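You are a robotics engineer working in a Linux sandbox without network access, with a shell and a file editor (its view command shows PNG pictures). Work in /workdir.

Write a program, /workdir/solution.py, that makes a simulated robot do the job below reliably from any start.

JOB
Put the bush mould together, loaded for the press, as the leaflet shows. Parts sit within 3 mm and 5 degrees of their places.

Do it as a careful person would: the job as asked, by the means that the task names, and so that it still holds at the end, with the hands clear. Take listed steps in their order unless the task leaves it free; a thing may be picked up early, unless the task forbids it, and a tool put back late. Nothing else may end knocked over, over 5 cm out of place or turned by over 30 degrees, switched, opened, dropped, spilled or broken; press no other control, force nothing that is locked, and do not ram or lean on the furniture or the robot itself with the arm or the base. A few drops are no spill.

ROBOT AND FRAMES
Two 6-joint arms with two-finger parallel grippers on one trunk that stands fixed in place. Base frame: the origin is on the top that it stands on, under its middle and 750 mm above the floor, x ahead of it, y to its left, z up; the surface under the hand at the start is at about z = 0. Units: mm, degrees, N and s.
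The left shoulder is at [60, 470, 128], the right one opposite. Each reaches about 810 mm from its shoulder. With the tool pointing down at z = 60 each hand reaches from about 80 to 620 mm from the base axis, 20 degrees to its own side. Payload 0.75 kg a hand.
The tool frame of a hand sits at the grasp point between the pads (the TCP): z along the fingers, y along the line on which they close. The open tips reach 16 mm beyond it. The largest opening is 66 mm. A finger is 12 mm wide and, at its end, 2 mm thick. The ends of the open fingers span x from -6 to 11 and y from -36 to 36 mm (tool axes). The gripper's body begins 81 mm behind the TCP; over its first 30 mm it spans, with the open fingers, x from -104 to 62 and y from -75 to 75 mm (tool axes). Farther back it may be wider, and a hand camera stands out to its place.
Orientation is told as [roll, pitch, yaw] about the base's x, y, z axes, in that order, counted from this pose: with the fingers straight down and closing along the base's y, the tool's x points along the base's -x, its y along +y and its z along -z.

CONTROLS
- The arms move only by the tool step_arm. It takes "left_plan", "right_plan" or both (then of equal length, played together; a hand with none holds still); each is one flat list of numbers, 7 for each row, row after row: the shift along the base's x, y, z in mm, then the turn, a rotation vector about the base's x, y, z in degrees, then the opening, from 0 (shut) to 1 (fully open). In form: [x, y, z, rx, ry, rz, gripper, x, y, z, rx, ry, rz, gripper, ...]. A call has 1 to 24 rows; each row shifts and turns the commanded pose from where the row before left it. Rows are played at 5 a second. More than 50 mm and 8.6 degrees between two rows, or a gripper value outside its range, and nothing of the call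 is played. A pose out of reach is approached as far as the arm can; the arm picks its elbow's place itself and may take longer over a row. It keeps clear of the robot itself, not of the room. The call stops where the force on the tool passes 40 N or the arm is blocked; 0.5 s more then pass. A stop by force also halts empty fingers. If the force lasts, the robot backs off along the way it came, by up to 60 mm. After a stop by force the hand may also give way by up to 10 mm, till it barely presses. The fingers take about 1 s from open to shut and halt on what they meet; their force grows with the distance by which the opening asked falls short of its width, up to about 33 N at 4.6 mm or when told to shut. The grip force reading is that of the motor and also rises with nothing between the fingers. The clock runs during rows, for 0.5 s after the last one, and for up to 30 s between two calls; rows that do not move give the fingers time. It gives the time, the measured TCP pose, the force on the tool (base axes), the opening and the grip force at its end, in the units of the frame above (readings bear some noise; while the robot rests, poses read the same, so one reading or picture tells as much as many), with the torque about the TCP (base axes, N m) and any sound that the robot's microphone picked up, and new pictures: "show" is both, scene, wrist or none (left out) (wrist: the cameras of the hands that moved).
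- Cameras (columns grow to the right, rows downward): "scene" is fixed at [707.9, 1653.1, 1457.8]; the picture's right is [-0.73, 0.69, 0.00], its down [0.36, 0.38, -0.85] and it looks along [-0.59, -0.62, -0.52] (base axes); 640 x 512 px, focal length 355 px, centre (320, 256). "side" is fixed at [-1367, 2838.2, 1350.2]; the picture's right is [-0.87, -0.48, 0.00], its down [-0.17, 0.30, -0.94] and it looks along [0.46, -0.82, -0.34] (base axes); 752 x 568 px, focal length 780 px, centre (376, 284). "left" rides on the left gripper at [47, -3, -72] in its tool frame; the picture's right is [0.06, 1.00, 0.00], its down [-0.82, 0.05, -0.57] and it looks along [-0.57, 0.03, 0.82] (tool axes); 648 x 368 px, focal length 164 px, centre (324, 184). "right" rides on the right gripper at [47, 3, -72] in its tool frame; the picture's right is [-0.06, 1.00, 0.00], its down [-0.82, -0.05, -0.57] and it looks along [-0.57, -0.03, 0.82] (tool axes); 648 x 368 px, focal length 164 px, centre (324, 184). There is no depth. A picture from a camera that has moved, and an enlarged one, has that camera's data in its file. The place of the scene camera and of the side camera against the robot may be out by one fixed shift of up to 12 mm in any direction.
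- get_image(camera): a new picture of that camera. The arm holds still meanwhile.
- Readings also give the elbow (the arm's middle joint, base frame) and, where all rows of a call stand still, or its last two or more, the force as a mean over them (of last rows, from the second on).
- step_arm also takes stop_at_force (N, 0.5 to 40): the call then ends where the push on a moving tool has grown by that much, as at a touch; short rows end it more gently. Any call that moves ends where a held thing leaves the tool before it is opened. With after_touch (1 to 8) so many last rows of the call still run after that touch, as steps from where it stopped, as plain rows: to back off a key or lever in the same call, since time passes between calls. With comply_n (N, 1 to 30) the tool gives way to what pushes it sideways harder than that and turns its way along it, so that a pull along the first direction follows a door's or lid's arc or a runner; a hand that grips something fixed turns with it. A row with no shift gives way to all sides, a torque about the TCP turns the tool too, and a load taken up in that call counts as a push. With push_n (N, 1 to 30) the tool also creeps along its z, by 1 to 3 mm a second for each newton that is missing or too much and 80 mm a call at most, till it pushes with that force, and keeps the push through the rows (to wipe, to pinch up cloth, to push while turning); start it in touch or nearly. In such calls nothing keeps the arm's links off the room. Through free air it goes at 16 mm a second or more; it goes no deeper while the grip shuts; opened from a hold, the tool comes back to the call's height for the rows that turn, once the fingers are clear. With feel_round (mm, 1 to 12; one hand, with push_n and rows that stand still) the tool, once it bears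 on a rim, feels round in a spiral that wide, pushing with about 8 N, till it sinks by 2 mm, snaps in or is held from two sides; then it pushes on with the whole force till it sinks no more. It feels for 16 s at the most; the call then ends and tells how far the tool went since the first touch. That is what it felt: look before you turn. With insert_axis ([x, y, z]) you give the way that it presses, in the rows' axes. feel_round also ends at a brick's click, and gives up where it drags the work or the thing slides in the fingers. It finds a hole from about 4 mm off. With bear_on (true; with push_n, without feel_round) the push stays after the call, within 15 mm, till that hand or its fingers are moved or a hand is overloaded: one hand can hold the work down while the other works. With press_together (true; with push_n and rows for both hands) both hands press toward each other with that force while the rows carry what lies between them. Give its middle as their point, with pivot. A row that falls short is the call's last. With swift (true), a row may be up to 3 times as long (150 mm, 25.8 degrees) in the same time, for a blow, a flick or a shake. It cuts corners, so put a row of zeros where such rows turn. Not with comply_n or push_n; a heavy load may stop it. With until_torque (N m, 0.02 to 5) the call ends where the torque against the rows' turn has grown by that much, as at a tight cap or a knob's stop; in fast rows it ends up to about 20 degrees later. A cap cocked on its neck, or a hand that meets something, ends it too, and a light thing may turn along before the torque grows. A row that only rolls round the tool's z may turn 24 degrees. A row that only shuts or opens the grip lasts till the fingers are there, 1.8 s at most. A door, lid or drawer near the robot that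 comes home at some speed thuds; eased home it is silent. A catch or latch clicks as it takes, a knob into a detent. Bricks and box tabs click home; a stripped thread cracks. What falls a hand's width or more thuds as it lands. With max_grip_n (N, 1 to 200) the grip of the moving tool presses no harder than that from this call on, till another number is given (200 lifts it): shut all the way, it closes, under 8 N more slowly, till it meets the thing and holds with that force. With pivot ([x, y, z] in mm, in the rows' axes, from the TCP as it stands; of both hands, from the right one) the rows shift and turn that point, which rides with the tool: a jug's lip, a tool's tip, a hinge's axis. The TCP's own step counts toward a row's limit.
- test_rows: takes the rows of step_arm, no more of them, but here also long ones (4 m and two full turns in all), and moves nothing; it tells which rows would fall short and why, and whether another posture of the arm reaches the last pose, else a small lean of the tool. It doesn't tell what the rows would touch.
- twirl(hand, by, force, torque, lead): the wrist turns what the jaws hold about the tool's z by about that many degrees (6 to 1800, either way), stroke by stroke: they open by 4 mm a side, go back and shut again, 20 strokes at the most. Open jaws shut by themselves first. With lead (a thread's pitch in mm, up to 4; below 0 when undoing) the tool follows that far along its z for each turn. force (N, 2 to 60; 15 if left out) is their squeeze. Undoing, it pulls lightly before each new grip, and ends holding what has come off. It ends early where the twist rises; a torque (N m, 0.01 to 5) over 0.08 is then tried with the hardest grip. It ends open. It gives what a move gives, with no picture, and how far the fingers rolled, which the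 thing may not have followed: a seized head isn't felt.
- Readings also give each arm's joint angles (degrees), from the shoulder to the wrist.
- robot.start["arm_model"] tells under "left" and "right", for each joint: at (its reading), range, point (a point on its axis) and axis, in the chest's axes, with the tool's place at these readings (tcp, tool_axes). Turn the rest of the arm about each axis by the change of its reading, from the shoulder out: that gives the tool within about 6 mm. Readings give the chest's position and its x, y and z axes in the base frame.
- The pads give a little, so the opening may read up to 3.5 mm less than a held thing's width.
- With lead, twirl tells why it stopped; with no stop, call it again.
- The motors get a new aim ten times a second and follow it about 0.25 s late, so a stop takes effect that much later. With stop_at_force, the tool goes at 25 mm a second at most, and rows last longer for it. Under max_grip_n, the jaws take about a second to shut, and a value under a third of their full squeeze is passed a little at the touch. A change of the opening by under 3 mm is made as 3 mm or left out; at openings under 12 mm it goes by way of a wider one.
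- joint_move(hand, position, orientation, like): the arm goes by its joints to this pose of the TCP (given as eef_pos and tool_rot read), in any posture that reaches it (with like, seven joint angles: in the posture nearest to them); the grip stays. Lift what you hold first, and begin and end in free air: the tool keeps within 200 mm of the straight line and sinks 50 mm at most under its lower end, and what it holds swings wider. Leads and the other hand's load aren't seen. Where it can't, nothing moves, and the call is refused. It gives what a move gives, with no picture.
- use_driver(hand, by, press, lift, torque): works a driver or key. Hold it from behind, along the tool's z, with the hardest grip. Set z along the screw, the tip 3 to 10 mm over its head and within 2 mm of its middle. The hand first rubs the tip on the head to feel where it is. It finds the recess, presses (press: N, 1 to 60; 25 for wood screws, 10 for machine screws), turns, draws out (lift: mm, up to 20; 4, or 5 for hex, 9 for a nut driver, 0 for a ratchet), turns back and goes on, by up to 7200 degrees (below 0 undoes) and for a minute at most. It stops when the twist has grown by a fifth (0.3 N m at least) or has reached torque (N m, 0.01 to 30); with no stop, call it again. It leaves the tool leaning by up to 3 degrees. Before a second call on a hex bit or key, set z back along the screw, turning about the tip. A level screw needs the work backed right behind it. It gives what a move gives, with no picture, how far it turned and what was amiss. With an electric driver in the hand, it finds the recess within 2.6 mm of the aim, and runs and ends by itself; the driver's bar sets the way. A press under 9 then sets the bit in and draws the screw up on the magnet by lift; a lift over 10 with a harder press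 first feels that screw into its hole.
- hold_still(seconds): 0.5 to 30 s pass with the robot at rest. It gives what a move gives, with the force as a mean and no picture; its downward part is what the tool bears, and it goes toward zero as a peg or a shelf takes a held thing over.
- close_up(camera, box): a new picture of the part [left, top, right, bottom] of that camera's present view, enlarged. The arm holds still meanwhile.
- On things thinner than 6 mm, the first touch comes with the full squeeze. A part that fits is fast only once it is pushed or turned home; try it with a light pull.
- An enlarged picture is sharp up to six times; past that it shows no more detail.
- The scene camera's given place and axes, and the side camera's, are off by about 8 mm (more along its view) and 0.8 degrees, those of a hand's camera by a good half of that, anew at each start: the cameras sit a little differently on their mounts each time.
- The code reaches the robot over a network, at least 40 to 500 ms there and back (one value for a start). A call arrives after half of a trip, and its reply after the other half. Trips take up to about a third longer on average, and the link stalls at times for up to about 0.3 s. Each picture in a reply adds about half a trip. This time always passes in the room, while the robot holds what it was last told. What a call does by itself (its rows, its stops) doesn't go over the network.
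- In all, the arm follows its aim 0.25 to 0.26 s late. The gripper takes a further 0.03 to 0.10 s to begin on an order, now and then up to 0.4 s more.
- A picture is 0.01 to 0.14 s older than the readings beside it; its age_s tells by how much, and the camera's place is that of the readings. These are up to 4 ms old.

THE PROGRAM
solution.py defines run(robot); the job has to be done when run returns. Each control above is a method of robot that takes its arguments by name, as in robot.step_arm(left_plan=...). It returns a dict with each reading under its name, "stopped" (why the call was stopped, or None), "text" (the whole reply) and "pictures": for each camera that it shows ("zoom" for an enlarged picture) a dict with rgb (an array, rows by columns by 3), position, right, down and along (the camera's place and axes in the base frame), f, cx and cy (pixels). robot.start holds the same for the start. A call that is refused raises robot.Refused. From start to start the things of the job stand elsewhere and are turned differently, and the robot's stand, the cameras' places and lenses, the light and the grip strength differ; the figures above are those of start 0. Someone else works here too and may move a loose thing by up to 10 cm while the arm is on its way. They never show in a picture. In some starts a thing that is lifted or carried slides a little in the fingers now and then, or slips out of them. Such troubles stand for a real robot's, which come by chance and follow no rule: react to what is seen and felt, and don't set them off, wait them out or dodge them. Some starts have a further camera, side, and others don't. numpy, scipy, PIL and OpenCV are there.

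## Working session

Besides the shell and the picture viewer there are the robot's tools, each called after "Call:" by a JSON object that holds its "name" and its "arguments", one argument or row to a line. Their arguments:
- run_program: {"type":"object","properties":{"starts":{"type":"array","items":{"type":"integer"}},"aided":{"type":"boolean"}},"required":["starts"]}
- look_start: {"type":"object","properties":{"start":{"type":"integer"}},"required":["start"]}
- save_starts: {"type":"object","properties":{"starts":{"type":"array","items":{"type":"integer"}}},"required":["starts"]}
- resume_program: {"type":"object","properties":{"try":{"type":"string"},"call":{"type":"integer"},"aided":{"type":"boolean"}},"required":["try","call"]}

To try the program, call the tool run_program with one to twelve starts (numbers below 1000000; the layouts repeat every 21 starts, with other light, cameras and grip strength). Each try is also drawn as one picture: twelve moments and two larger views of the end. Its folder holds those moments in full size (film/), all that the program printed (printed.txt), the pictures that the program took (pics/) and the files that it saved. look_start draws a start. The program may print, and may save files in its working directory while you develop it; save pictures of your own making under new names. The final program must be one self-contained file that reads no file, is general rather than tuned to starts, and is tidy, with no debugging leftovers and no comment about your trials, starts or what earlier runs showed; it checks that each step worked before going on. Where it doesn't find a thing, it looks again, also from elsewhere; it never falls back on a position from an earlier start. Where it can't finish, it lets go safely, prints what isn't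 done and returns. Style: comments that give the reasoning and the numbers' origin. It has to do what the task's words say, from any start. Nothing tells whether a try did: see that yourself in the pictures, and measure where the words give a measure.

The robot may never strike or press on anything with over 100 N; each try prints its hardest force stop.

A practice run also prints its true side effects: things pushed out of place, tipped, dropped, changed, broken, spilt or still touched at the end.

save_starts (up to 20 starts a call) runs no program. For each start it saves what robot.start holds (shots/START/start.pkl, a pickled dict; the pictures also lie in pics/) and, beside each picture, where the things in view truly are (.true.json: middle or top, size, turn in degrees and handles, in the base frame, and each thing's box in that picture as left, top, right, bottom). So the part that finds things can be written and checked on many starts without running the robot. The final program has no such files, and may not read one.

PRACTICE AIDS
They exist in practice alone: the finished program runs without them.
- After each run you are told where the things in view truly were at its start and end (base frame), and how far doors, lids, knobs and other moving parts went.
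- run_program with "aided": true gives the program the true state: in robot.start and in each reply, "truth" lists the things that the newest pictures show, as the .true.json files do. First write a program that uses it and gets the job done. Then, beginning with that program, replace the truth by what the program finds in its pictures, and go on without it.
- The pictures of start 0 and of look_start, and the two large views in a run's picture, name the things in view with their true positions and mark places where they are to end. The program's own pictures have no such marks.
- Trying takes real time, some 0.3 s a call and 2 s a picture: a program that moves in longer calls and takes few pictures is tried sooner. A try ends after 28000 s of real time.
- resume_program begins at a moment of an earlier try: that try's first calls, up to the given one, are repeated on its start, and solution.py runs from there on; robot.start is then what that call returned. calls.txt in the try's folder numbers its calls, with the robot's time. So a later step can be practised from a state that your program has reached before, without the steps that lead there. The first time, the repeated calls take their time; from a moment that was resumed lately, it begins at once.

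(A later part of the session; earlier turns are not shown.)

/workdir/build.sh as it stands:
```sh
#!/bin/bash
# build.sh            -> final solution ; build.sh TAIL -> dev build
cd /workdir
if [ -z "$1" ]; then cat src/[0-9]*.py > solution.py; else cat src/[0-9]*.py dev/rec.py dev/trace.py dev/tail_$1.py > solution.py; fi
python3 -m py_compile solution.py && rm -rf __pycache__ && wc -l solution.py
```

```bash
cd /workdir; cat src/40_bench.py
```

```text
# ---------------------------------------------------------------- the bench

BENCH = np.array([(-40, -560), (660, 460)])      # the part of the top that the hands reach
LEAFLETS = np.array([(300, -400), (750, 850)])   # where a leaflet's foot could be in their way
ROUGH = np.r_[[4 * DEG] * 3, 20, 20, 15]         # how far off an uncalibrated camera may be
LYING_FLAT = np.r_[0.3 * DEG, 0.3 * DEG, 1, 30, 30, 1.0]
FOUND = 0.5     # merit from which a match counts; other things reach about 0.4, a part 0.6 to 0.9
PACE = 32       # mm a row between places: brisk, yet the lagging joints cut corners by little


def level(base):
    return flat(*base[:2, 3], BASE.height / 2, yaw_of(base))


def has_colour(kind, T, views, others):
    """Black parts have a quarter of the top's brightness, brass has half its share of blue."""
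    if not kind.colour:
        return True
    tints = np.vstack([view.tints(kind.shape, T, others) for view in views])
    if not len(tints):
        return False
    if kind.colour == "black":
        return np.percentile(tints.mean(1), 25) < 0.42
    return np.percentile(tints[:, 2] / (tints[:, 0] + 0.01), 25) < 0.7


class Bench:
    """Both arms and what is known to stand where."""

    def __init__(self, robot):
        self.robot = robot
        self.arms = [Arm(robot, "left"), Arm(robot, "right")]
        self.own = [Body(MAST, np.eye(4))] + [Body(ARM_FOOT, flat(*arm.shoulder[:2])) for arm in self.arms]
        self.base = None
        self.mould = [Body(BASE, np.eye(4))]    # the base and the parts in it, in the base's frame
        self.scenery, self.loose = [], []
        self.floor = 100.0      # a hand in transit keeps ROOMY above this: at first the guide pins
        self.stock_known = False
        self.surveys = 0
        self.active = None

    def built(self, base=None):
        return [Body(body.kind, (self.base if base is None else base) @ body.T) for body in self.mould]

    def bodies(self):
        return self.own + self.scenery + self.loose + ([] if self.base is None else self.built())

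    def forget(self):
        """Until the bench has been seen again, there may even be a plate on top of the guide pins."""
        self.floor, self.stock_known = 120.0, False

    # -- getting about

    def travel(self, arm, T):
        """Straight up out of tight places, across, and straight down to T; the other arm makes way."""
        if self.active not in (None, arm):
            self.park(self.active)
        self.active = arm
        obstacles = Obstacles(solids_of(self.bodies()))

        def room(q):
            moving = hand_solids(arm.tool(q), max(arm.opening, arm.grip), arm.held)
            return min(obstacles.clearance(moving), lowest(moving) - self.floor)

        out, down = climb(arm, arm.q, room), climb(arm, arm.reach(T), room)[::-1]
        if not arm.aim_known:
            arm.follow(arm.timed(out, 10))
            arm.reset_aim()
            out = [arm.q]
        legs = [(out, 12), ([out[-1]] + way(arm, out[-1], down[0], room), PACE), (down, 12)]
        arm.follow(np.vstack([arm.timed(leg[1:], pace, leg[0]) for leg, pace in legs if len(leg) > 1]), rest=2)
        if norm(gap(arm.tool(), T)[3:]) > 20:
            raise Surprise("something holds the %s hand back" % arm.name)

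    def park(self, arm):
        self.travel(arm, pose(attitude(0, 0), (230, arm.side * 380, 220)))
        self.active = None

    # -- calibration

    def sight_base(self, arm, view):
        """Find the base in a whole picture, then measure it in an enlarged one."""
        starts = candidates(BASE.shape, BASE.rest, np.pi, [view], *BENCH, 4)
        rough = best(fit(BASE.shape, T, [view], ROUGH, 6) for T in starts)
        if rough.merit() < 0.55:
            return None
        view = arm.picture(apply(rough.T, BASE.shape.corners()))
        match = best(fit(BASE.shape, rough.T, [view], ROUGH, reach) for reach in (1.5, 3, 6))
        return (view, match) if match.merit() > 0.65 else None

    def sight_fingertips(self, arm):
        shape = fingertips_shape(arm.opening)
        view = arm.picture(apply(arm.tool(), shape.sharp[:, 0]), 10)
        starts = [view.tool @ pose(p=shift) for shift in itertools.product((-4, 0, 4), (-4, 0, 4), (-4, 4))]
        match = best(fit(shape, T, [view], np.r_[[0.5 * DEG] * 3, 5, 5, 5], 3, 0.2, None, view.tool) for T in starts)
        return [sighting(view, match)] if match.score > 0.72 else []

    def calibrate(self):
        """Each hand's camera looks at the mould base from seven sides, and at its own fingers."""
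        sightings, fingertips = [], []

        def add(view, match):
            match.T = facing(match.T, self.base)
            sightings.append(sighting(view, match))
            self.base = calibrate(self.arms, sightings, fingertips, self.base)

        for arm in self.arms:
            arm.reset_aim()
            self.park(arm)
        for arm in self.arms:
            for x in (260, 140, 380):
                self.travel(arm, pose(attitude(0, 0), (x, arm.side * 60, 220)))
                found = self.sight_base(arm, arm.picture())
                if found:
                    break
            else:
                raise Trouble("the %s hand's camera doesn't find the mould base" % arm.name)
            if self.base is None:
                self.base = level(facing(found[1].T, flat(0, 0, 0, -np.pi / 2)))
            fingertips += self.sight_fingertips(arm)
            add(*found)
            outward = np.arctan2(*(self.base[:3, 3] - arm.shoulder)[1::-1])
            for yaw, lean, distance, beyond in ((70, 0, 230, -70), (0, 12, 210, -30), (-80, 0, 230, -70),
                                                (-35, 30, 230, 0), (35, 35, 290, 0), (0, 20, 270, -70)):
                R = attitude(outward + yaw * DEG, lean * DEG)
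                target = self.base[:3, 3] + beyond * np.array([np.cos(outward), np.sin(outward), 0])
                T = pose(R, target - R @ (arm.mount[:3, 3] + distance * np.array([-0.1, 0, 1])))
                if arm.solve(T) is None:
                    continue
                self.travel(arm, T)
                view, near = arm.picture(apply(self.base, BASE.shape.corners()), 20), self.base[:2, 3]
                starts = candidates(BASE.shape, BASE.rest, np.pi, [view], near - 30, near + 30, 2) + [self.base]
                match = best(fit(BASE.shape, T, [view], ROUGH, reach) for T in starts for reach in (2, 5))
                if match.merit() > FOUND:
                    add(view, match)
            fingertips += self.sight_fingertips(arm)
        self.base = calibrate(self.arms, sightings, fingertips, self.base)

    # -- what stands where

    def survey(self):
        """Each camera sees its side of the bench strip by strip, from other places each time.

        The fingers are in the picture's lower half, so the upper one is taken, enlarged twice.
        """
        ahead, aside, inward = ((0, 200, 0), (-25, 130, 25), (20, 290, -20))[self.surveys % 3]
        self.surveys += 1
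        views, half = [], np.array([WIDTH, HEIGHT]) / 4
        for arm in sorted(self.arms, key=lambda arm: arm is not self.active):
            arm.grip = MAX_OPENING
            for x, lean in ((390, 25), (370, 0), (230, 0), (90, 0)):
                T = pose(attitude(-arm.side * inward * DEG, lean * DEG), (x + ahead, arm.side * aside, 200))
                if arm.solve(T) is not None and Obstacles(solids_of(self.bodies())).clearance(hand_solids(T, MAX_OPENING)) > ROOMY:
                    self.travel(arm, T)
                    views += [arm.enlarged(half * (i, 1) + (shift, 0), half) for i, shift in ((1, 12), (3, -12))]
        return views

    def recognise(self, kind, starts, views, count, reach=2.5, within=()):
        """Up to `count` things of a kind that the views show near the poses `starts`."""
        known = self.bodies()
        taken, found = [body for body in known if body not in within], []
        matches = [fit(kind.shape, T, views, LYING_FLAT, reach, 0.7, known)
                   for T in starts if not overlaps(Body(kind, T), taken)]
        for match in sorted(matches, key=Match.merit, reverse=True):
            body = Body(kind, match.T)
            if (len(found) < count and match.merit() > FOUND and not overlaps(body, taken + found)
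                    and has_colour(kind, match.T, views, known)):
                found.append(body)
        return found

    def search(self, kind, rest, views, count, area=BENCH):
        """Things of a kind that lie as `rest`. A small outline fits in many places, so many are tried."""
        yaws = 0 if kind.is_round and tilt_of(rest) < 1 else np.pi
        starts = candidates(kind.shape, rest, yaws, views, *area, 8 if kind.length > 100 else 70)
        found = self.recognise(kind, starts, views, count)
        if tilt_of(rest) > 1:
            # Seen from one side only, a standing pin looks like one that lies with an end at its foot.
            upright = shifted(kind.rest, (rest[2, 3] - kind.width / 2) * UP)
            ends = [flat(*apply(body.T, along * kind.height * UP)[:2]) @ upright
                    for body in found for along in np.linspace(-0.6, 0.6, 13)]
            standing = self.recognise(kind, ends, views, count)
            found = standing + [body for body in found if not overlaps(body, standing)]
        return found[:count]

    def identify(self, views, wanted):
        """Find the mould, the scenery and the `wanted` parts; returns those that are missing."""
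        mould = Assembly(self.mould)
        match = fit(mould, self.base, views, LYING_FLAT, 3, 0.7)
        if match.merit() < FOUND:
            starts = candidates(BASE.shape, BASE.rest, np.pi, views, *BENCH, 8)
            match = best([match] + [fit(mould, facing(T, self.base), views, LYING_FLAT, 3, 0.7) for T in starts])
        self.base = level(match.T)
        self.scenery, self.loose = [], []
        blocks = self.search(BLOCK, BLOCK.rest, views, 1)
        self.scenery += blocks
        # Only a leaflet's foot line lies level, and that tells little of where it ends.
        feet = candidates(LEAFLET.shape, flat(0, 0, 0, -30 * DEG), 60 * DEG, views, *LEAFLETS, 16)
        self.scenery += self.recognise(LEAFLET, [T @ flat(x, y) for T in feet for x in (0, 7, 14) for y in (-16, 0, 16)], views, 2, 4)

        def missing(kind):
            return wanted.count(kind) - sum(body.kind is kind for body in self.loose)

        # Large things come first, as their edges mimic small ones.
        kinds = sorted(dict.fromkeys(wanted), key=lambda kind: -kind.length)
        for kind in kinds:
            if kind is GUIDE_PIN:
                starts = [block.T @ place for block in blocks for place in BLOCK_PLACES]
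                self.loose += self.recognise(kind, starts, views, missing(kind), within=blocks)
            else:
                self.loose += self.search(kind, kind.rest, views, missing(kind))
        # What has slipped from a hand may lie on its side, or on top of something.
        supports = [(0.0, BENCH)]
        for body in self.built() + blocks + self.loose:
            if body.kind.length > 100:
                corners = apply(body.T, body.shape.corners())
                supports.append((corners[:, 2].max(), (corners[:, :2].min(0), corners[:, :2].max(0))))
        for (height, area), kind in itertools.product(supports, kinds):
            lying = [pose(turn([0, np.pi / 2, 0]), kind.width / 2 * UP)] if kind.is_round else []
            for rest in lying + [kind.rest]:
                if missing(kind):
                    self.loose += self.search(kind, shifted(rest, height * UP), views, missing(kind), area)
        return [kind for kind in kinds if missing(kind)]

    def take_stock(self, wanted):
        views = []
        for _ in range(3):
            views += self.survey()
            if not self.identify(views, wanted):
                break
        # From now on it is enough to keep above the small parts (41 mm), wherever someone moves them.
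        self.floor, self.stock_known = 32.0, True
```

```bash
cd /workdir; sed -n 1,270p src/50_job.py
```

```text
# ---------------------------------------------------------------- the job

class Place:
    """Where a part goes, in the base's frame. From `entry` mm above it something guides it."""

    def __init__(self, kind, T, entry):
        self.kind, self.T, self.entry = kind, T, entry
        self.yaws = np.arange(24) * 15 * DEG if kind.is_round else (0, np.pi)
        self.body = None        # the part that was let go here


def leaflet_places():
    """The leaflet's steps 2 to 9. Each begins on the right, where fewer parts can easily be brought."""
    top = BASE.height / 2
    guide_tops, core_tops = (top - HOLE_DEPTH + pin.height for pin in (GUIDE_PIN, CORE_PIN))
    cavity_top = top + CAVITY_PLATE.height
    pot_top = cavity_top + POT_PLATE.height
    charge_top = pot_top - POT_DEPTH + CHARGE.height
    # The plunger plate's holes begin 12 mm above the plunger's face.
    steps = [(GUIDE_PIN, GUIDE_X, top - HOLE_DEPTH, top), (CORE_PIN, CORE_X, top - HOLE_DEPTH, top),
             (TUBE, CORE_X, top, core_tops), (CAVITY_PLATE, [0], top, guide_tops),
             (SHELL, CORE_X, top, cavity_top), (POT_PLATE, [0], cavity_top, guide_tops),
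             (CHARGE, CHARGE_X, pot_top - POT_DEPTH, pot_top), (PLUNGER_PLATE, [0], charge_top, guide_tops - 12)]
    return [Place(kind, flat(x, 0, foot + kind.height / 2), mouth - foot) for kind, xs, foot, mouth in steps for x in xs]


def is_plate(kind):
    return kind.length > 100


def top_plate(bodies):
    return [body for body in bodies if is_plate(body.kind)][-1]


def span(held):
    """How wide a held part is between the fingers."""
    return held.kind.length if abs(held.T[1, 0]) > 0.7 else held.kind.width


def room_to_open(held):
    """An opening that leaves 5 mm on either side of a part."""
    return min(MAX_OPENING, span(held) + 10)


def upended(T, up):
    """A round part's pose with that end called its top which points along `up`."""
    return T if T[:3, 2] @ up > 0 else T @ pose(np.diag([1.0, -1, -1]))


def grasp(body, yaw, lean):
    """The tool pose that takes a body by its top, and the body's pose in that tool frame."""
    kind, T = body.kind, body.T
    corner = 6 * abs(np.sin(lean))      # a leaning fingertip's corner is that much below its middle
    if tilt_of(T) < 45 * DEG:
        T = upended(T, UP)
        R, depth = T[:3, :3] @ attitude(yaw, lean), kind.bite / 2 - corner
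    else:
        R, depth = attitude(np.arctan2(T[1, 2], T[0, 2]) + yaw, lean), min(5, kind.width / 2 - 2 - corner)
        T = upended(T, -R[:, 2] * (1, 1, 0))
    tip = apply(T, (kind.height - kind.bite) / 2 * UP) + R[:, 2] * depth / np.cos(lean)
    tool = pose(R, tip - R @ TIP)
    return tool, Body(kind, inverse(tool) @ T)


class Option:
    """A way to do something, and how easy it is for the arm (see Job.ease)."""

    def __init__(self, ease=-np.inf, **what):
        self.ease = ease
        self.__dict__.update(what)

    def __bool__(self):
        return bool(self.ease > -np.inf)


def easiest(options):
    return max(options, key=lambda option: option.ease, default=Option())


HOVER = 16.0        # a held part's height over its entry while the camera looks
EASY_ENOUGH = 20.0  # of 21.3: no need to look for a better way


class Job(Bench):
    def __init__(self, robot):
        super().__init__(robot)
        self.to_do = leaflet_places()
        self.tried = []     # grasps for the present place: one that has failed is second choice

    # -- planning

    def ease(self, arm, tool, opening, rise, bodies, held=None):
        """Points for working at a pose and `rise` mm above it: up to 12 for clearance, 4.5 for
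        slack in the joints and 4.8 for a bent elbow, which places the tool more precisely."""
        q = arm.solve(tool)
        high = None if q is None else arm.solve(shifted(tool, rise * UP), q)
        if high is None:
            return -np.inf
        hand = hand_solids(tool, opening, held)
        bottom = lowest(hand)
        # What is lower than the fingertips can't be met on the way down.
        obstacles = Obstacles([solid for solid in solids_of(bodies) if highest([solid]) > bottom - 0.5])
        clear = min(obstacles.clearance(hand), lowest(hand[2:]))
        if clear < 2.5:
            return -np.inf
        return (min(clear, 12) + 0.3 * min(arm.slack(q), arm.slack(high), 15)
                + 0.12 * min(min(q[2], high[2]) / DEG - 20, 40) - (0.02 * abs(q[3]) + 0.004 * abs(q[5])) / DEG)

    def release_height(self, tool, rim):
        """How far above its place a part is let go, so that the fingertips stay above the rim."""
        return max(0.0, rim + 0.8 - lowest(finger_solids(tool, 0)))

    def plan_seat(self, arm, held, place):
        """How to turn a held part for its place."""
        if span(held) > held.kind.width + 1:    # by its ends a charge is only taken out of a tight spot
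            return Option()
        target = self.base @ place.T
        rim = highest(solids_of([top_plate(self.built())]))
        # What the part goes over ends up between the fingers with it.
        bodies = [body for body in self.bodies() if is_plate(body.kind) or norm((body.T - target)[:2, 3]) > 5]
        options = []
        for yaw in place.yaws:
            seat = place.T @ flat(0, 0, 0, yaw)
            tool = self.base @ seat @ inverse(held.T)
            height = self.release_height(tool, rim)
            if height < place.entry - 2 or held.kind is CHARGE:
                ease = self.ease(arm, shifted(tool, height * UP), room_to_open(held), place.entry + HOVER + 8 - height, bodies)
                options.append(Option(ease, seat=seat, height=height))
        return easiest(options)

    def plan_spot(self, arm, held, spot):
        """How to stand a held part on a free spot, or else to lay it there with room to turn it up."""
        kind, bodies, options = held.kind, self.bodies(), []
        x, _, z = FINGERS_DOWN @ held.T[:3, 2]
        lying = pose(attitude(0, wrap(np.arctan2(-z, x), np.pi)) @ held.T[:3, :3], kind.width / 2 * UP)
        obstacles = Obstacles(solids_of(bodies))
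        for rest, yaw in itertools.product([kind.rest] + [lying] * kind.is_round, np.arange(12) * 30 * DEG):
            body = Body(kind, flat(*spot, 0, yaw) @ rest)
            if obstacles.clearance(solids_of([body])) > 20:
                tools = [body.T @ inverse(held.T)] + [grasp(body, 0, 45 * DEG)[0]] * (rest is lying)
                ease = min(self.ease(arm, tool, room_to_open(held), 50, bodies) for tool in tools)
                options.append(Option(ease - 3 * (rest is lying), T=body.T))
        return easiest(options)

    def free_spots(self, kind):
        """Places with room round them, those first that are within easy reach of both arms."""
        obstacles = Obstacles(solids_of(self.bodies()))
        disc = post((0, 1, kind.width / 2 + 10), (0, 60, kind.width / 2 + 25))
        spots = [(x, y) for x in range(130, 440, 25) for y in range(-400, 301, 25)
                 if obstacles.clearance([(disc, flat(x, y))]) > 15]
        return sorted(spots, key=lambda spot: abs(spot[1]) + 0.5 * abs(spot[0] - 170))

    def plan_pick(self, body, onward):
        """The arm and grasp for a body; `onward(arm, held)` plans what follows with it."""
        kind, options = body.kind, []
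        others = [other for other in self.bodies() if other is not body]
        upright = tilt_of(body.T) < 45 * DEG
        yaws = np.arange(0, 360, 15 if upright and kind.is_round else 90 if kind is CHARGE else 180) * DEG
        # A lying part has to turn by a right angle: half of it before the grasp, half after.
        for lean in (0, 10, 20, -12, 30, -24) if upright else (45, -45, 40, -40, 50, 25, -25, 0):
            for arm in self.arms:
                picks = []
                for yaw in yaws:
                    tool, held = grasp(body, yaw, lean * DEG)
                    ease = self.ease(arm, tool, room_to_open(held), kind.bite + 45, others)
                    ease -= 5 * sum(norm(gap(tool, T) / np.r_[[25 * DEG] * 3, 10, 10, 10]) < 1 for T in self.tried)
                    picks.append(Option(ease, arm=arm, body=body, yaw=yaw, lean=lean * DEG, held=held))
                for pick in [easiest(picks)] if upright and kind.is_round else picks:
                    if pick:
                        pick.then = onward(arm, pick.held)
                        pick.ease = (pick.ease + pick.then.ease - 0.1 * abs(lean)) / 2
                        options.append(pick)
            if easiest(options).ease > EASY_ENOUGH - 0.1 * abs(lean) - 1:
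                break
        return easiest(options)

    def plan(self, place):
        """The part to fetch for a place: straight there, or else by way of a free spot."""
        def seat(arm, held):
            return self.plan_seat(arm, held, place)

        parts = [body for body in self.loose if body.kind is place.kind]
        if not parts:
            raise Surprise("no %s is in sight" % place.kind.name)
        # One that has missed its place would be in the way of the next.
        parts = [body for body in parts if (np.abs(apply(inverse(self.base), body.T[:3, 3])[:2])
                                            < (BASE.length / 2, BASE.width / 2)).all()] or parts
        direct = easiest(self.plan_pick(body, seat) for body in parts)
        if direct.ease > 12:
            return direct
        for spot in self.free_spots(place.kind)[:12:2]:
            relay = easiest(self.plan_pick(body, lambda arm, held: self.plan_spot(arm, held, spot)) for body in parts)
            if relay.ease > direct.ease and self.plan_pick(Body(place.kind, relay.then.T), seat).ease > max(direct.ease, 12):
                return relay
        if not direct:
            raise Surprise("neither arm can bring a %s to its place" % place.kind.name)
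        return direct

    # -- picking

    def look_at(self, arm, body):
        """Measure a loose part from close by. It may have been moved since the survey."""
        kind, others = body.kind, [other for other in self.bodies() if other is not body]
        view = arm.picture(apply(body.T, body.shape.corners()), 18)
        spread = np.r_[0.7 * DEG, 0.7 * DEG, 10 * DEG, 10, 10, 2.5]
        starts = [shifted(body.T, (x, y, 0)) for x, y in ((0, 0), (4, 0), (-4, 0), (0, 4), (0, -4))]
        match = best(fit(body.shape, T, [view], spread, 2.5, 0.3, others, body.T) for T in starts)
        if match.merit() < FOUND or not has_colour(kind, match.T, [view], others):
            raise Surprise("the %s isn't where it was" % kind.name)
        body.T = match.T

    def pick(self, plan):
        arm, body, kind = plan.arm, plan.body, plan.body.kind
        self.tried.append(grasp(body, plan.yaw, plan.lean)[0])
        arm.grip = room_to_open(plan.held)
        self.travel(arm, shifted(self.tried[-1], (kind.bite + 25) * UP))
        self.look_at(arm, body)
        tool = grasp(body, plan.yaw, plan.lean)[0]
        over = highest(solids_of([body])) + 3 - lowest(finger_solids(tool, 0))
        arm.approach(shifted(tool, over * UP), [TIP], 1.5)
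        arm.slide(shifted(tool, 2.5 * UP), free=False)
        for _ in range(4):
            miss = apply(arm.tool(), TIP) - apply(tool, TIP)
            if norm(miss) > 8:
                raise Surprise("the fingers met something on their way down to the %s" % kind.name)
            if abs(miss @ tool[:3, 1]) < 0.8 and norm(miss[:2]) < 1.5 and miss[2] < 1.2:
                break
            arm.step(tool, [TIP])
        arm.set_grip(0, rest=2, max_grip_n=15 if kind is CHARGE else 200)
        self.loose.remove(body)
        # The pads centre the part between them.
        T = inverse(arm.tool()) @ (upended(body.T, -tool[:3, 2]) if kind.is_round else body.T)
        arm.held = Body(kind, shifted(T, -apply(T, (kind.height - kind.bite) / 2 * UP) * (0, 1, 0)))
        self.check_hold(arm)

    def check_hold(self, arm):
        """The opening reads up to 3.5 mm less than a held thing's width."""
        held = arm.held
        if not -5.5 < arm.opening - span(held) < 2:
            arm.held, arm.grip = None, min(MAX_OPENING, max(arm.opening + 6, room_to_open(held)))
            raise Surprise("the fingers stand %.1f mm apart, so they don't hold the %s" % (arm.opening, held.kind.name))

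    def look_in_hand(self, arm, view):
        """Measure how the held part sits. The pads leave it free to slide and turn along them.

        Unless it has slipped, it is within a degree and a millimetre of where it was taken. Steel
        over steel shows faintly, so a pose far from there has to fit clearly better.
        """
        held, axes = arm.held, np.kron(np.eye(2), view.tool[:3, :3])
        T = view.tool @ held.T
        firm, loose = (axes @ np.diag(np.r_[np.array(turns) * DEG, shifts] ** 2) @ axes.T for turns, shifts in
                       (((0.7, 0.7, 0.7), (1, 0.5, 1.5)), ((1.5, 8, 1.5), (5, 0.8, 5))))
        match = fit(held.kind.gripped, T, [view], firm, 1, 0.2)
        starts = [T] if match.merit() > 0.68 else [
            nudge(T, np.r_[angle * DEG * view.tool[:3, 1], 0, 0, -drop])
            for drop in (0, 3, 6, 9, 13) for angle in (0, 7, -7, 15, -15)]
        slipped = best(fit(held.kind.gripped, start, [view], loose, 2.5, 0.2) for start in starts)
        if slipped.merit() > match.merit() + 0.05:
            match = slipped
        if match.merit() < 0.35:
            raise Trouble("the %s doesn't show between the fingers as it should" % held.kind.name)
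        held.T = inverse(view.tool) @ match.T

    # -- placing

    def look_at_mould(self, view, members, part):
        """The base's pose as a picture of the mould's `members` has it; `part` goes on them."""
        mould, spread = Assembly(members), np.r_[0.3 * DEG, 0.3 * DEG, 2 * DEG, 5, 5, 1.5]
        match = best(fit(mould, self.base, [view], spread, reach, 0.4, [part]) for reach in (1.5, 4))
```

```bash
cd /workdir; sed -n 271,506p src/50_job.py; cat src/90_run.py; cat dev/tail_job.py dev/trace.py dev/rec.py dev/tail_resume.py; cat tools/brief.sh
```

```text
        if match.merit() < 0.45:
            raise Surprise("the mould isn't where it was")
        base = match.T
        if norm((base - self.base)[:2, 3]) > 4:
            self.base = level(base)
        if is_plate(part.kind):
            return base
        # The plate that takes a small part has a play of its own on the guide pins.
        plate = top_plate(members)
        others = [part] + [Body(body.kind, base @ body.T) for body in members if body is not plate]
        spread = np.r_[[0.3 * DEG] * 3, 0.8, 0.8, 0.5]
        return fit(plate.shape, base @ plate.T, [view], spread, 1.2, 0.2, others).T @ inverse(plate.T)

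    def hover(self, arm, place, plan):
        """A pose near a place from which the camera sees both the held part and the mould."""
        kind, (along, across) = place.kind, self.base[:3, :2].T
        tool = shifted(self.base @ plan.seat @ inverse(arm.held.T), (place.entry + HOVER) * UP)
        if kind is CHARGE:
            # Only an end of the pot tells where it lies lengthwise: the one on the camera's side.
            return shifted(tool, (22 * np.sign(tool[:3, 0] @ along) - place.T[0, 3]) * along)
        if is_plate(kind):
            # A plate would hide the mould, so it hovers beside it, rather far than near.
            sides = [(abs(side), shifted(tool, side * across + 0.3 * abs(side) * UP)) for side in (130, -130, 95, -95)]
            return max(sides, key=lambda side: side[0] / 7 + self.ease(arm, side[1], arm.opening, 10, self.bodies(), arm.held))[1]
        return tool

    def aim(self, arm, place):
        """Hover over a place and see the held part and the mould in one picture, so that what
        the arm is off by drops out. Returns the plan and the base's pose as seen."""
        kind = place.kind
        for _ in range(3):
            plan = self.plan_seat(arm, arm.held, place)
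            if not plan:
                raise Trouble("the %s can't reach its place as it sits in the hand" % kind.name)
            self.travel(arm, self.hover(arm, place, plan))
            self.check_hold(arm)
            before, part = arm.held.T, arm.tool() @ arm.held.T
            below = pose(self.base[:3, :3], part[:3, 3] - (place.entry + HOVER) * UP)
            points = np.vstack([apply(below, cuboid((-45, 45), (-30, 30), (0, 12)).corners), apply(part, kind.shape.corners())])
            view = arm.picture(None if is_plate(kind) else points, 4)
            self.look_in_hand(arm, view)
            base = self.look_at_mould(view, self.mould, Body(kind, view.tool @ arm.held.T))
            if norm(gap(arm.held.T, before)[:3]) < 6 * DEG:
                return plan, base
        raise Trouble("the %s keeps turning in the fingers" % kind.name)

    def enter(self, arm, mouth, leading, within):
        """Start the held part into its place; tells whether it went in.

        With the tool at `mouth`, the part's `leading` points are level with what guides it. Each
        step strays by about 0.6 mm, so the part is only pushed while it is `within` so many mm of
        its line, and else moved across. A chamfer may need 10 N to draw it in.
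        """
        arm.approach(shifted(mouth, 2.5 * UP), leading, within)
        self.check_hold(arm)
        push = 0
        for _ in range(14):
            height = arm.tool()[2, 3] - mouth[2, 3]
            if height < -3.5 or push > 12:
                break
            if height > -1.5 and arm.off_line(mouth, leading) > within + 0.3:
                arm.step(shifted(mouth, min(height + 0.3, 2) * UP), leading, free=False)
            else:
                arm.step(shifted(mouth, (min(height, 0) - 2.5) * UP), leading, False, push)
                push += 4 * (arm.tool()[2, 3] - mouth[2, 3] > min(height, 0) - 1)
        return height < -3.5

    def lower(self, arm, goal):
        """Straight down to `goal`; tells whether the tool got there, give or take 3 mm.

        The line lies halfway between where the part was seen to go and where it has been led.
        The soft joints push with about 1.5 N for each mm that the command lies beyond what the
        part meets, so 10 mm at a time stays gentle.
        """
        goal, push = shifted(goal, (arm.tool() - goal)[:3, 3] * (0.5, 0.5, 0)), 0
        height = arm.tool()[2, 3] - goal[2, 3]
        while push <= 8 and height > 1.5:
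            arm.slide(shifted(goal, max(0, height - 10) * UP), 11, False, push)
            before, height = height, arm.tool()[2, 3] - goal[2, 3]
            push = 0 if height < before - 1.5 else push + 4
        return height < 3

    def let_go(self, arm):
        held, arm.held = arm.held, None
        if held.kind is not CHARGE:     # which hangs free, and is to stay just where it is
            arm.relax()
        arm.set_grip(room_to_open(held), rest=2)
        arm.slide(shifted(arm.tool(), (held.kind.bite + 14) * UP), free=False)

    def insert(self, arm, place):
        """Put the held part in its place."""
        kind = place.kind
        for _ in range(5):
            plan, base = self.aim(arm, place)
            seated = base @ plan.seat @ inverse(arm.held.T)
            mouth, release = (shifted(seated, height * UP) for height in (place.entry, plan.height))
            if is_plate(kind):
                arm.slide(shifted(mouth, (HOVER + 6) * UP), 16)
            ends = GUIDE_X if is_plate(kind) else (0,) if kind.is_round else (15, -15)
            leading = apply(arm.held.T, [(x, 0, -kind.height / 2) for x in ends])
            if kind is CHARGE:
                # The pot leaves it 3 mm of play and the fingers no room: it falls the last 11 mm.
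                arm.approach(shifted(release, UP), leading, 0.6)
                is_in = arm.tool()[2, 3] < release[2, 3] + 3.5
            else:
                is_in = self.enter(arm, mouth, leading, 0.9 if is_plate(kind) else 0.6) and self.lower(arm, release)
            self.check_hold(arm)
            if is_in:
                place.body = Body(kind, plan.seat)
                self.mould.append(place.body)
                return self.let_go(arm)
            print("The %s stopped %.0f mm above its place." % (kind.name, (arm.tool() - seated)[2, 3]))
            arm.relax()
            arm.slide(shifted(arm.tool(), ((mouth - arm.tool())[2, 3] + HOVER + 6) * UP), 6, False)
        raise Trouble("the %s doesn't go in" % kind.name)

    def viewpoints(self, point, slant):
        """Poses from which a hand's camera looks down on a point, `slant` off the vertical and
        from 200 mm; the easiest first, and the arm that is there."""
        options, ahead = [], min(slant, 20 * DEG)       # farther on the fingers come into view
        for arm, yaw in itertools.product(self.arms, yaw_of(self.base) + np.array([90, -90, 55, -55, 125, -125]) * DEG):
            R = attitude(yaw, slant - ahead)
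            tool = pose(R, point - R @ (arm.mount[:3, 3] + 200 * np.array([-np.sin(ahead), 0, np.cos(ahead)])))
            ease = self.ease(arm, tool, MAX_OPENING, 30, self.bodies()) + 10 * (arm is self.active)
            options.append(Option(ease, arm=arm, tool=tool))
        return sorted(filter(None, options), key=lambda option: -option.ease)

    def measure(self, arm, place):
        """How the part that was put in last sits, in the base's frame.

        The edges of a part that is home lie close to those of its seat and can draw a fit away,
        so a raised pose has to fit clearly better.
        """
        kind, seat, members = place.kind, place.body.T, self.mould[:-1]
        half = np.array([max(50, kind.length / 2), 35, kind.height / 2])
        view = arm.picture(apply(self.base @ place.T, cuboid(*zip(-half, half)).corners), 6)
        base = self.look_at_mould(view, members, Body(kind, self.base @ seat))
        others, play = self.built(base)[:-1], 2.5 if kind is CHARGE else 0.6
        home = fit(kind.shape, base @ seat, [view], np.r_[0.4 * DEG, 0.4 * DEG, play * DEG, play, play, 0.5], 1.5, 0.25, others)
        spread = np.r_[4 * DEG, 4 * DEG, 2 * play * DEG, 2 * play, 2 * play, 8]
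        raised = best(fit(kind.shape, shifted(base @ seat, height * UP), [view], spread, 2.0, 0.25, others)
                      for height in np.arange(2, place.entry + 3, 4.0))
        match = raised if raised.merit() > home.merit() + 0.05 else home
        match.T = inverse(base) @ match.T
        return match

    def verify(self, place):
        """A part has to sit within 3 mm and 5 degrees; else, seen so twice, it counts as loose again."""
        kind = place.kind
        # At 45 degrees heights show as well as shifts; but then the pot's walls mirror a charge.
        for option in self.viewpoints((self.base @ place.T)[:3, 3], (8 if kind is CHARGE else 45) * DEG)[:2]:
            self.travel(option.arm, option.tool)
            match = self.measure(option.arm, place)
            off = gap(match.T, place.body.T)
            if match.merit() > 0.35 and norm(off[3:]) < 2.5 and norm(off[:2] if kind.is_round else off[:3]) < 4 * DEG:
                return
        self.mould.remove(place.body)
        place.body = None
        if match.merit() < 0.35:
            raise Surprise("the %s doesn't show in its place" % kind.name)
        self.loose.append(Body(kind, self.base @ match.T))
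        raise Trouble("the %s sits %.1f mm and %.1f degrees off its place" % (kind.name, norm(off[3:]), norm(off[:3]) / DEG))

    def stand(self, arm, plan):
        """Stand the held part on the top, as `plan_spot` planned it."""
        kind = arm.held.kind
        self.travel(arm, shifted(plan.T @ inverse(arm.held.T), 30 * UP))
        self.check_hold(arm)
        self.look_in_hand(arm, arm.picture(apply(arm.tool() @ arm.held.T, kind.shape.corners()), 15))
        tool = plan.T @ inverse(arm.held.T)
        arm.approach(shifted(tool, 3 * UP), [TIP], 3)
        arm.step(shifted(tool, -1.5 * UP), [TIP], free=False)
        self.loose.append(Body(kind, shifted(plan.T, (arm.tool() - tool)[:3, 3] * (1, 1, 0))))
        self.let_go(arm)

    def empty_hand(self, arm):
        """Stand what a hand holds on a free spot, or else lay it down there as it hangs."""
        self.check_hold(arm)
        spots = sorted(self.free_spots(arm.held.kind), key=lambda spot: norm(spot - arm.tool()[:2, 3]))
        for spot in spots[:30:3]:
            plan = self.plan_spot(arm, arm.held, spot)
            if plan.ease > 12:
                return self.stand(arm, plan)
        for spot in spots:
            tool = pose(arm.tool()[:3, :3], (*spot, 0))
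            tool = shifted(tool, -lowest(hand_solids(tool, arm.opening, arm.held)) * UP)
            if self.ease(arm, tool, room_to_open(arm.held), 50, self.bodies()) > 0:
                self.travel(arm, shifted(tool, 30 * UP))
                self.lower(arm, tool)
                self.forget()
                return self.let_go(arm)
        raise Trouble("there is no spot to put down the %s" % arm.held.kind.name)

    # -- the whole

    def bring(self, place):
        for _ in range(3):
            plan = self.plan(place)
            self.pick(plan)
            if hasattr(plan.then, "seat"):
                return self.insert(plan.arm, place)
            self.stand(plan.arm, plan.then)
        raise Trouble("the %s doesn't get any nearer to its place" % place.kind.name)

    def fill(self, place):
        """One try at a place, from wherever the last one ended."""
        for arm in self.arms:
            if arm.held:
                self.empty_hand(arm)
        if not (self.stock_known and (place.body or any(body.kind is place.kind for body in self.loose))):
            self.take_stock([later.kind for later in self.to_do if not later.body])
        if not place.body:
            self.bring(place)
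        self.verify(place)

    def assemble(self):
        self.calibrate()
        while self.to_do:
            self.persist(self.fill, 8, self.to_do[0])
            self.to_do, self.tried = self.to_do[1:], []

    def persist(self, action, tries, *arguments):
        for left in reversed(range(tries)):
            try:
                return action(*arguments)
            except (Trouble, self.robot.Refused) as trouble:
                if not left:
                    raise Trouble(trouble)
                print("Trying again: %s." % trouble)
                if isinstance(trouble, Surprise):
                    self.forget()

    def withdraw(self, arm):
        if arm.held:
            self.empty_hand(arm)
        self.park(arm)


def run(robot):
    job = Job(robot)
    try:
        job.assemble()
        print("The mould is together and loaded.")
    except Trouble as trouble:
        print("Stopping, as %s. Not in the mould: %s." % (trouble, ", ".join(place.kind.name for place in job.to_do)))
    for arm in job.arms:
        try:
            job.persist(job.withdraw, 3, arm)
        except Trouble as trouble:
            print("The %s hand isn't clear: %s." % (arm.name, trouble))
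_run = run
def run(robot):
    robot = TR['robot'] = Recorder(robot); TR['t0'] = time.time()
    try: _run(robot)
    except Exception: traceback.print_exc(); print(traceback.format_exc())
    _say('end')
# tracing: wraps Job methods, prints what they measured, saves annotated pictures
TR = dict(n=0, dir='ann', t0=time.time(), robot=None, fits=[])
def _say(*a): print('[%4d %4.0fs]' % (len(TR['robot'].log) if hasattr(TR['robot'], 'f') else TR['robot'].i, time.time() - TR['t0']), *a, flush=True)
def _fmt(g): return '%s deg %s mm' % ((g[:3] / DEG).round(1), g[3:].round(1))
_fit = fit
def fit(shape, T, views, spread, reach=2.0, slop=0.25, others=(), prior=None):
    m = _fit(shape, T, views, spread, reach, slop, others, prior)
    if len(views) == 1: TR['fits'].append((shape, m, views[0], others, reach))
    return m
def _flush(name):
    fits, TR['fits'] = TR['fits'], []
    views = list(dict.fromkeys(f[2] for f in fits)); out = []
    for v in views:
        im = v.rgb.copy()
        for shape in dict.fromkeys(f[0] for f in fits if f[2] is v):
            _, m, _, others, _ = max((f for f in fits if f[0] is shape and f[2] is v), key=lambda f: f[1].merit())
            out.append('%.2f/%d' % (m.merit(), m.count))
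            P, uv, n = v.samples(shape, m.T, others)
            if len(P):
                off, st = v.edge_peaks(uv, n, 4); w = (st * np.exp(-.5 * (off / max(1, .25 * v.scale(m.T[:3, 3]))) ** 2)).max(1)
                for p, k in zip(uv, w): cv2.circle(im, (int(round(p[0])), int(round(p[1]))), 1, (0, 255, 0) if k > .4 else (255, 0, 0), -1)
        im = im[::-1, ::-1].copy(); cv2.putText(im, '%03d %s' % (TR['n'], name), (4, 16), 0, .5, (255, 0, 255), 1, cv2.LINE_AA)
        os.makedirs(TR['dir'], exist_ok=True); cv2.imwrite('%s/%03d_%s.jpg' % (TR['dir'], TR['n'], name.replace(' ', '_')), im[..., ::-1], [1, 92]); TR['n'] += 1
    return '#%d merits %s' % (TR['n'] - 1, ' '.join(out))
def _wrap(cls, name, after=None, before=None):
    f = getattr(cls, name)
    def g(self, *a, **k):
        ctx = before(self, *a) if before else None
        try: r = f(self, *a, **k)
        except Trouble as e:
            _say('  !', name, e, _flush(name + ' FAIL') if TR['fits'] else ''); raise
        if after: after(self, r, ctx, *a)
        return r
    setattr(cls, name, g)
def _cal(s, r, c): TR['fits'] = []; _say('calibrated', s.base[:2, 3].round(1), round(yaw_of(s.base) / DEG, 1), [(a.errors / np.r_[[DEG]*9, 1, 1, 1, [DEG]*3, 1, 1, 1]).round(1).tolist() for a in s.arms])
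_wrap(Bench, 'calibrate', _cal)
def _id(s, r, c, *a): TR['fits'] = []; _say('stock: missing', [k.name for k in r], s.base[:2, 3].round(1), [(b.kind.name, b.T[:3, 3].round().astype(int).tolist()) + (('lying',) if tilt_of(b.T) > .5 else ()) for b in s.scenery + s.loose])
_wrap(Bench, 'identify', _id)
_wrap(Job, 'plan', lambda s, p, c, pl: _say('PLAN', pl.kind.name, pl.T[0, 3], p.arm.name, 'from', p.body.T[:2, 3].round(), 'ease %.1f/%.1f lean %d' % (p.ease, p.then.ease, round(p.lean / DEG)), '' if hasattr(p.then, 'seat') else 'RELAY'))
_wrap(Job, 'look_at', lambda s, r, c, arm, b: _say('  look', _fmt(gap(b.T, c)), _flush('look ' + b.kind.name)), lambda s, arm, b: b.T)
_wrap(Job, 'pick', lambda s, r, c, p: _say('  picked: opening %.1f' % p.arm.opening, 'off', _fmt(gap(p.arm.held.T, grasp(p.body, p.yaw, p.lean)[1].T))))
_wrap(Job, 'look_in_hand', lambda s, r, c, arm, *a: _say('  in hand', _fmt(gap(arm.held.T, c))), lambda s, arm, *a: arm.held.T)
_wrap(Job, 'aim', lambda s, r, c, arm, pl: _say('  aim: base', _fmt(gap(r[1], s.base)), _flush('aim ' + pl.kind.name), (arm.q / DEG).round()))
_wrap(Arm, 'approach', lambda s, r, c, T, *a: None)
_wrap(Arm, 'step', lambda s, r, c, T, P, *a: _say('    step off %.2f z %.1f' % (s.off_line(T, P), s.tool()[2, 3]), _fmt(gap(s.tool(), T)), 'F', s.force, a[1:] or ''))
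_wrap(Arm, 'slide', lambda s, r, c, T, *a: _say('    slide z %.1f' % s.tool()[2, 3], _fmt(gap(s.tool(), T)), 'F', s.force, a[2:]) if len(a) > 2 else None)
_wrap(Job, 'lower', lambda s, r, c, arm, T: _say('  lower:', r, _fmt(gap(arm.tool(), T)), 'F', arm.force))
def _meas(s, m, c, arm, pl):
    ms = [f[1] for f in TR['fits'] if f[0] is pl.kind.shape]
    _say('  SITS', pl.kind.name, _fmt(gap(m.T, pl.body.T)), 'home %.2f raised %.2f' % (ms[0].merit(), best(ms[1:]).merit()))
    TR['fits'] = [f for f in TR['fits'] if f[0] is not pl.kind.shape] + [(pl.kind.shape, Match(TR['base'] @ m.T, m.score, m.count)) + f[2:] for f in TR['fits'] if f[1] is m]
    _say('      ', _flush('verify ' + pl.kind.name))
_wrap(Job, 'measure', _meas)
_wrap(Job, 'verify')
_wrap(Job, 'look_at_mould', lambda s, r, *a: TR.update(base=r))
_wrap(Job, 'enter', lambda s, r, c, arm, T, *a: _say('  enter:', r))
_wrap(Job, 'stand', lambda s, r, c, *a: _say('  stood', _flush('stand')))
_wrap(Bench, 'travel', lambda s, r, c, arm, T: _say('    travel off', _fmt(gap(arm.tool(), T))) if norm(gap(arm.tool(), T)[3:]) > 6 else None)

KINDS = {k.name: k for k in list(globals().values()) if isinstance(k, Kind)}
def _pack(b): return None if b is None else (b.kind.name, b.T)
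def _unpack(b): return None if b is None else Body(KINDS[b[0]], b[1])
def dump_state(s):
    arms = [{k: _pack(v) if k == 'held' else v for k, v in a.__dict__.items() if k != 'robot'} for a in s.arms]
    return dict(arms=arms, base=s.base, floor=s.floor, surveys=s.surveys, stock_known=s.stock_known, left=len(s.to_do), placed=s.to_do[0].body is not None,
                active=s.active and s.active.name, **{k: [_pack(b) for b in getattr(s, k)] for k in ('own', 'mould', 'scenery', 'loose')})
def load_state(robot, d):
    s = Job.__new__(Job); s.robot = robot; s.arms = []; s.tried = []
    for a in d['arms']:
        arm = Arm.__new__(Arm); arm.__dict__.update(a, robot=robot, held=_unpack(a['held'])); s.arms.append(arm)
    for k in ('base', 'floor', 'surveys', 'stock_known'): setattr(s, k, d[k])
    for k in ('own', 'mould', 'scenery', 'loose'): setattr(s, k, [_unpack(b) for b in d[k]])
    s.to_do = leaflet_places()[-d['left']:]; s.active = next((a for a in s.arms if a.name == d['active']), None)
    if d['placed']: s.to_do[0].body = s.mould[-1]
    return s
def _save(s, pl):
    if hasattr(TR['robot'], 'f'):
        os.makedirs('states', exist_ok=True); pickle.dump(dump_state(s), open('states/%04d.pkl' % len(TR['robot'].log), 'wb'))
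_wrap(Job, 'fill', None, _save)

# ================================================================ dev only
import pickle, time, traceback, os
np.set_printoptions(precision=2, suppress=True, linewidth=200)
class Recorder:
    """logs every call; pictures are kept as png bytes"""
    def __init__(s, robot):
        s._r = robot; s.start = robot.start; s.Refused = robot.Refused; s.log = []; s.truth = robot.start.get('truth'); s.tag = ''
        s.f = open('log.pkl', 'wb'); pickle.dump(s.pack(robot.start), s.f)
    def pack(s, r):
        r = dict(r)
        if r.get('pictures'):
            r['pictures'] = {k: dict(v, rgb=cv2.imencode('.png', np.asarray(v['rgb']))[1]) for k, v in r['pictures'].items()}
        return r
    def __getattr__(s, name):
        def call(**kw):
            r = getattr(s._r, name)(**kw)
            s.last = r; s.log.append(name)
            if r.get('truth') is not None: s.truth = r['truth']
            pickle.dump((name, kw, s.pack(r), s.tag), s.f); s.f.flush()
            return r
        return call
def run(robot):
    robot = TR['robot'] = Recorder(robot); TR['t0'] = time.time()
    import base64
    st = robot.start
    print('start keys', list(st), st.get('time_s'))
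    if st.get('time_s', 99) > 1:
        states = [pickle.loads(base64.b64decode(s)) for s in STATES]
        if 'left_joint angles' in st:
            state = min(states, key=lambda d: sum(norm(a['q'] / DEG - np.array(st[a['name'] + '_joint angles'])[JOINTS]) for a in d['arms']))
        else: state = states[0]
        job = load_state(robot, state)
        Job.__new__ = lambda cls, *a: job
        Job.__init__ = lambda s, r: None
        Job.calibrate = lambda s: None
    try: _run(robot)
    except Exception: traceback.print_exc(); print(traceback.format_exc())
    _say('end')
#!/bin/bash
# brief.sh RUN : the trace without single steps
grep -v -E '^\[[^]]*\]     (step|slide)|^\[[^]]*\]        #|! fill|start keys' /workdir/runs/$1/printed.txt | cut -c1-${2:-150}
```

```bash
cd /workdir; ./build.sh job
```

```text
1866 solution.py
```

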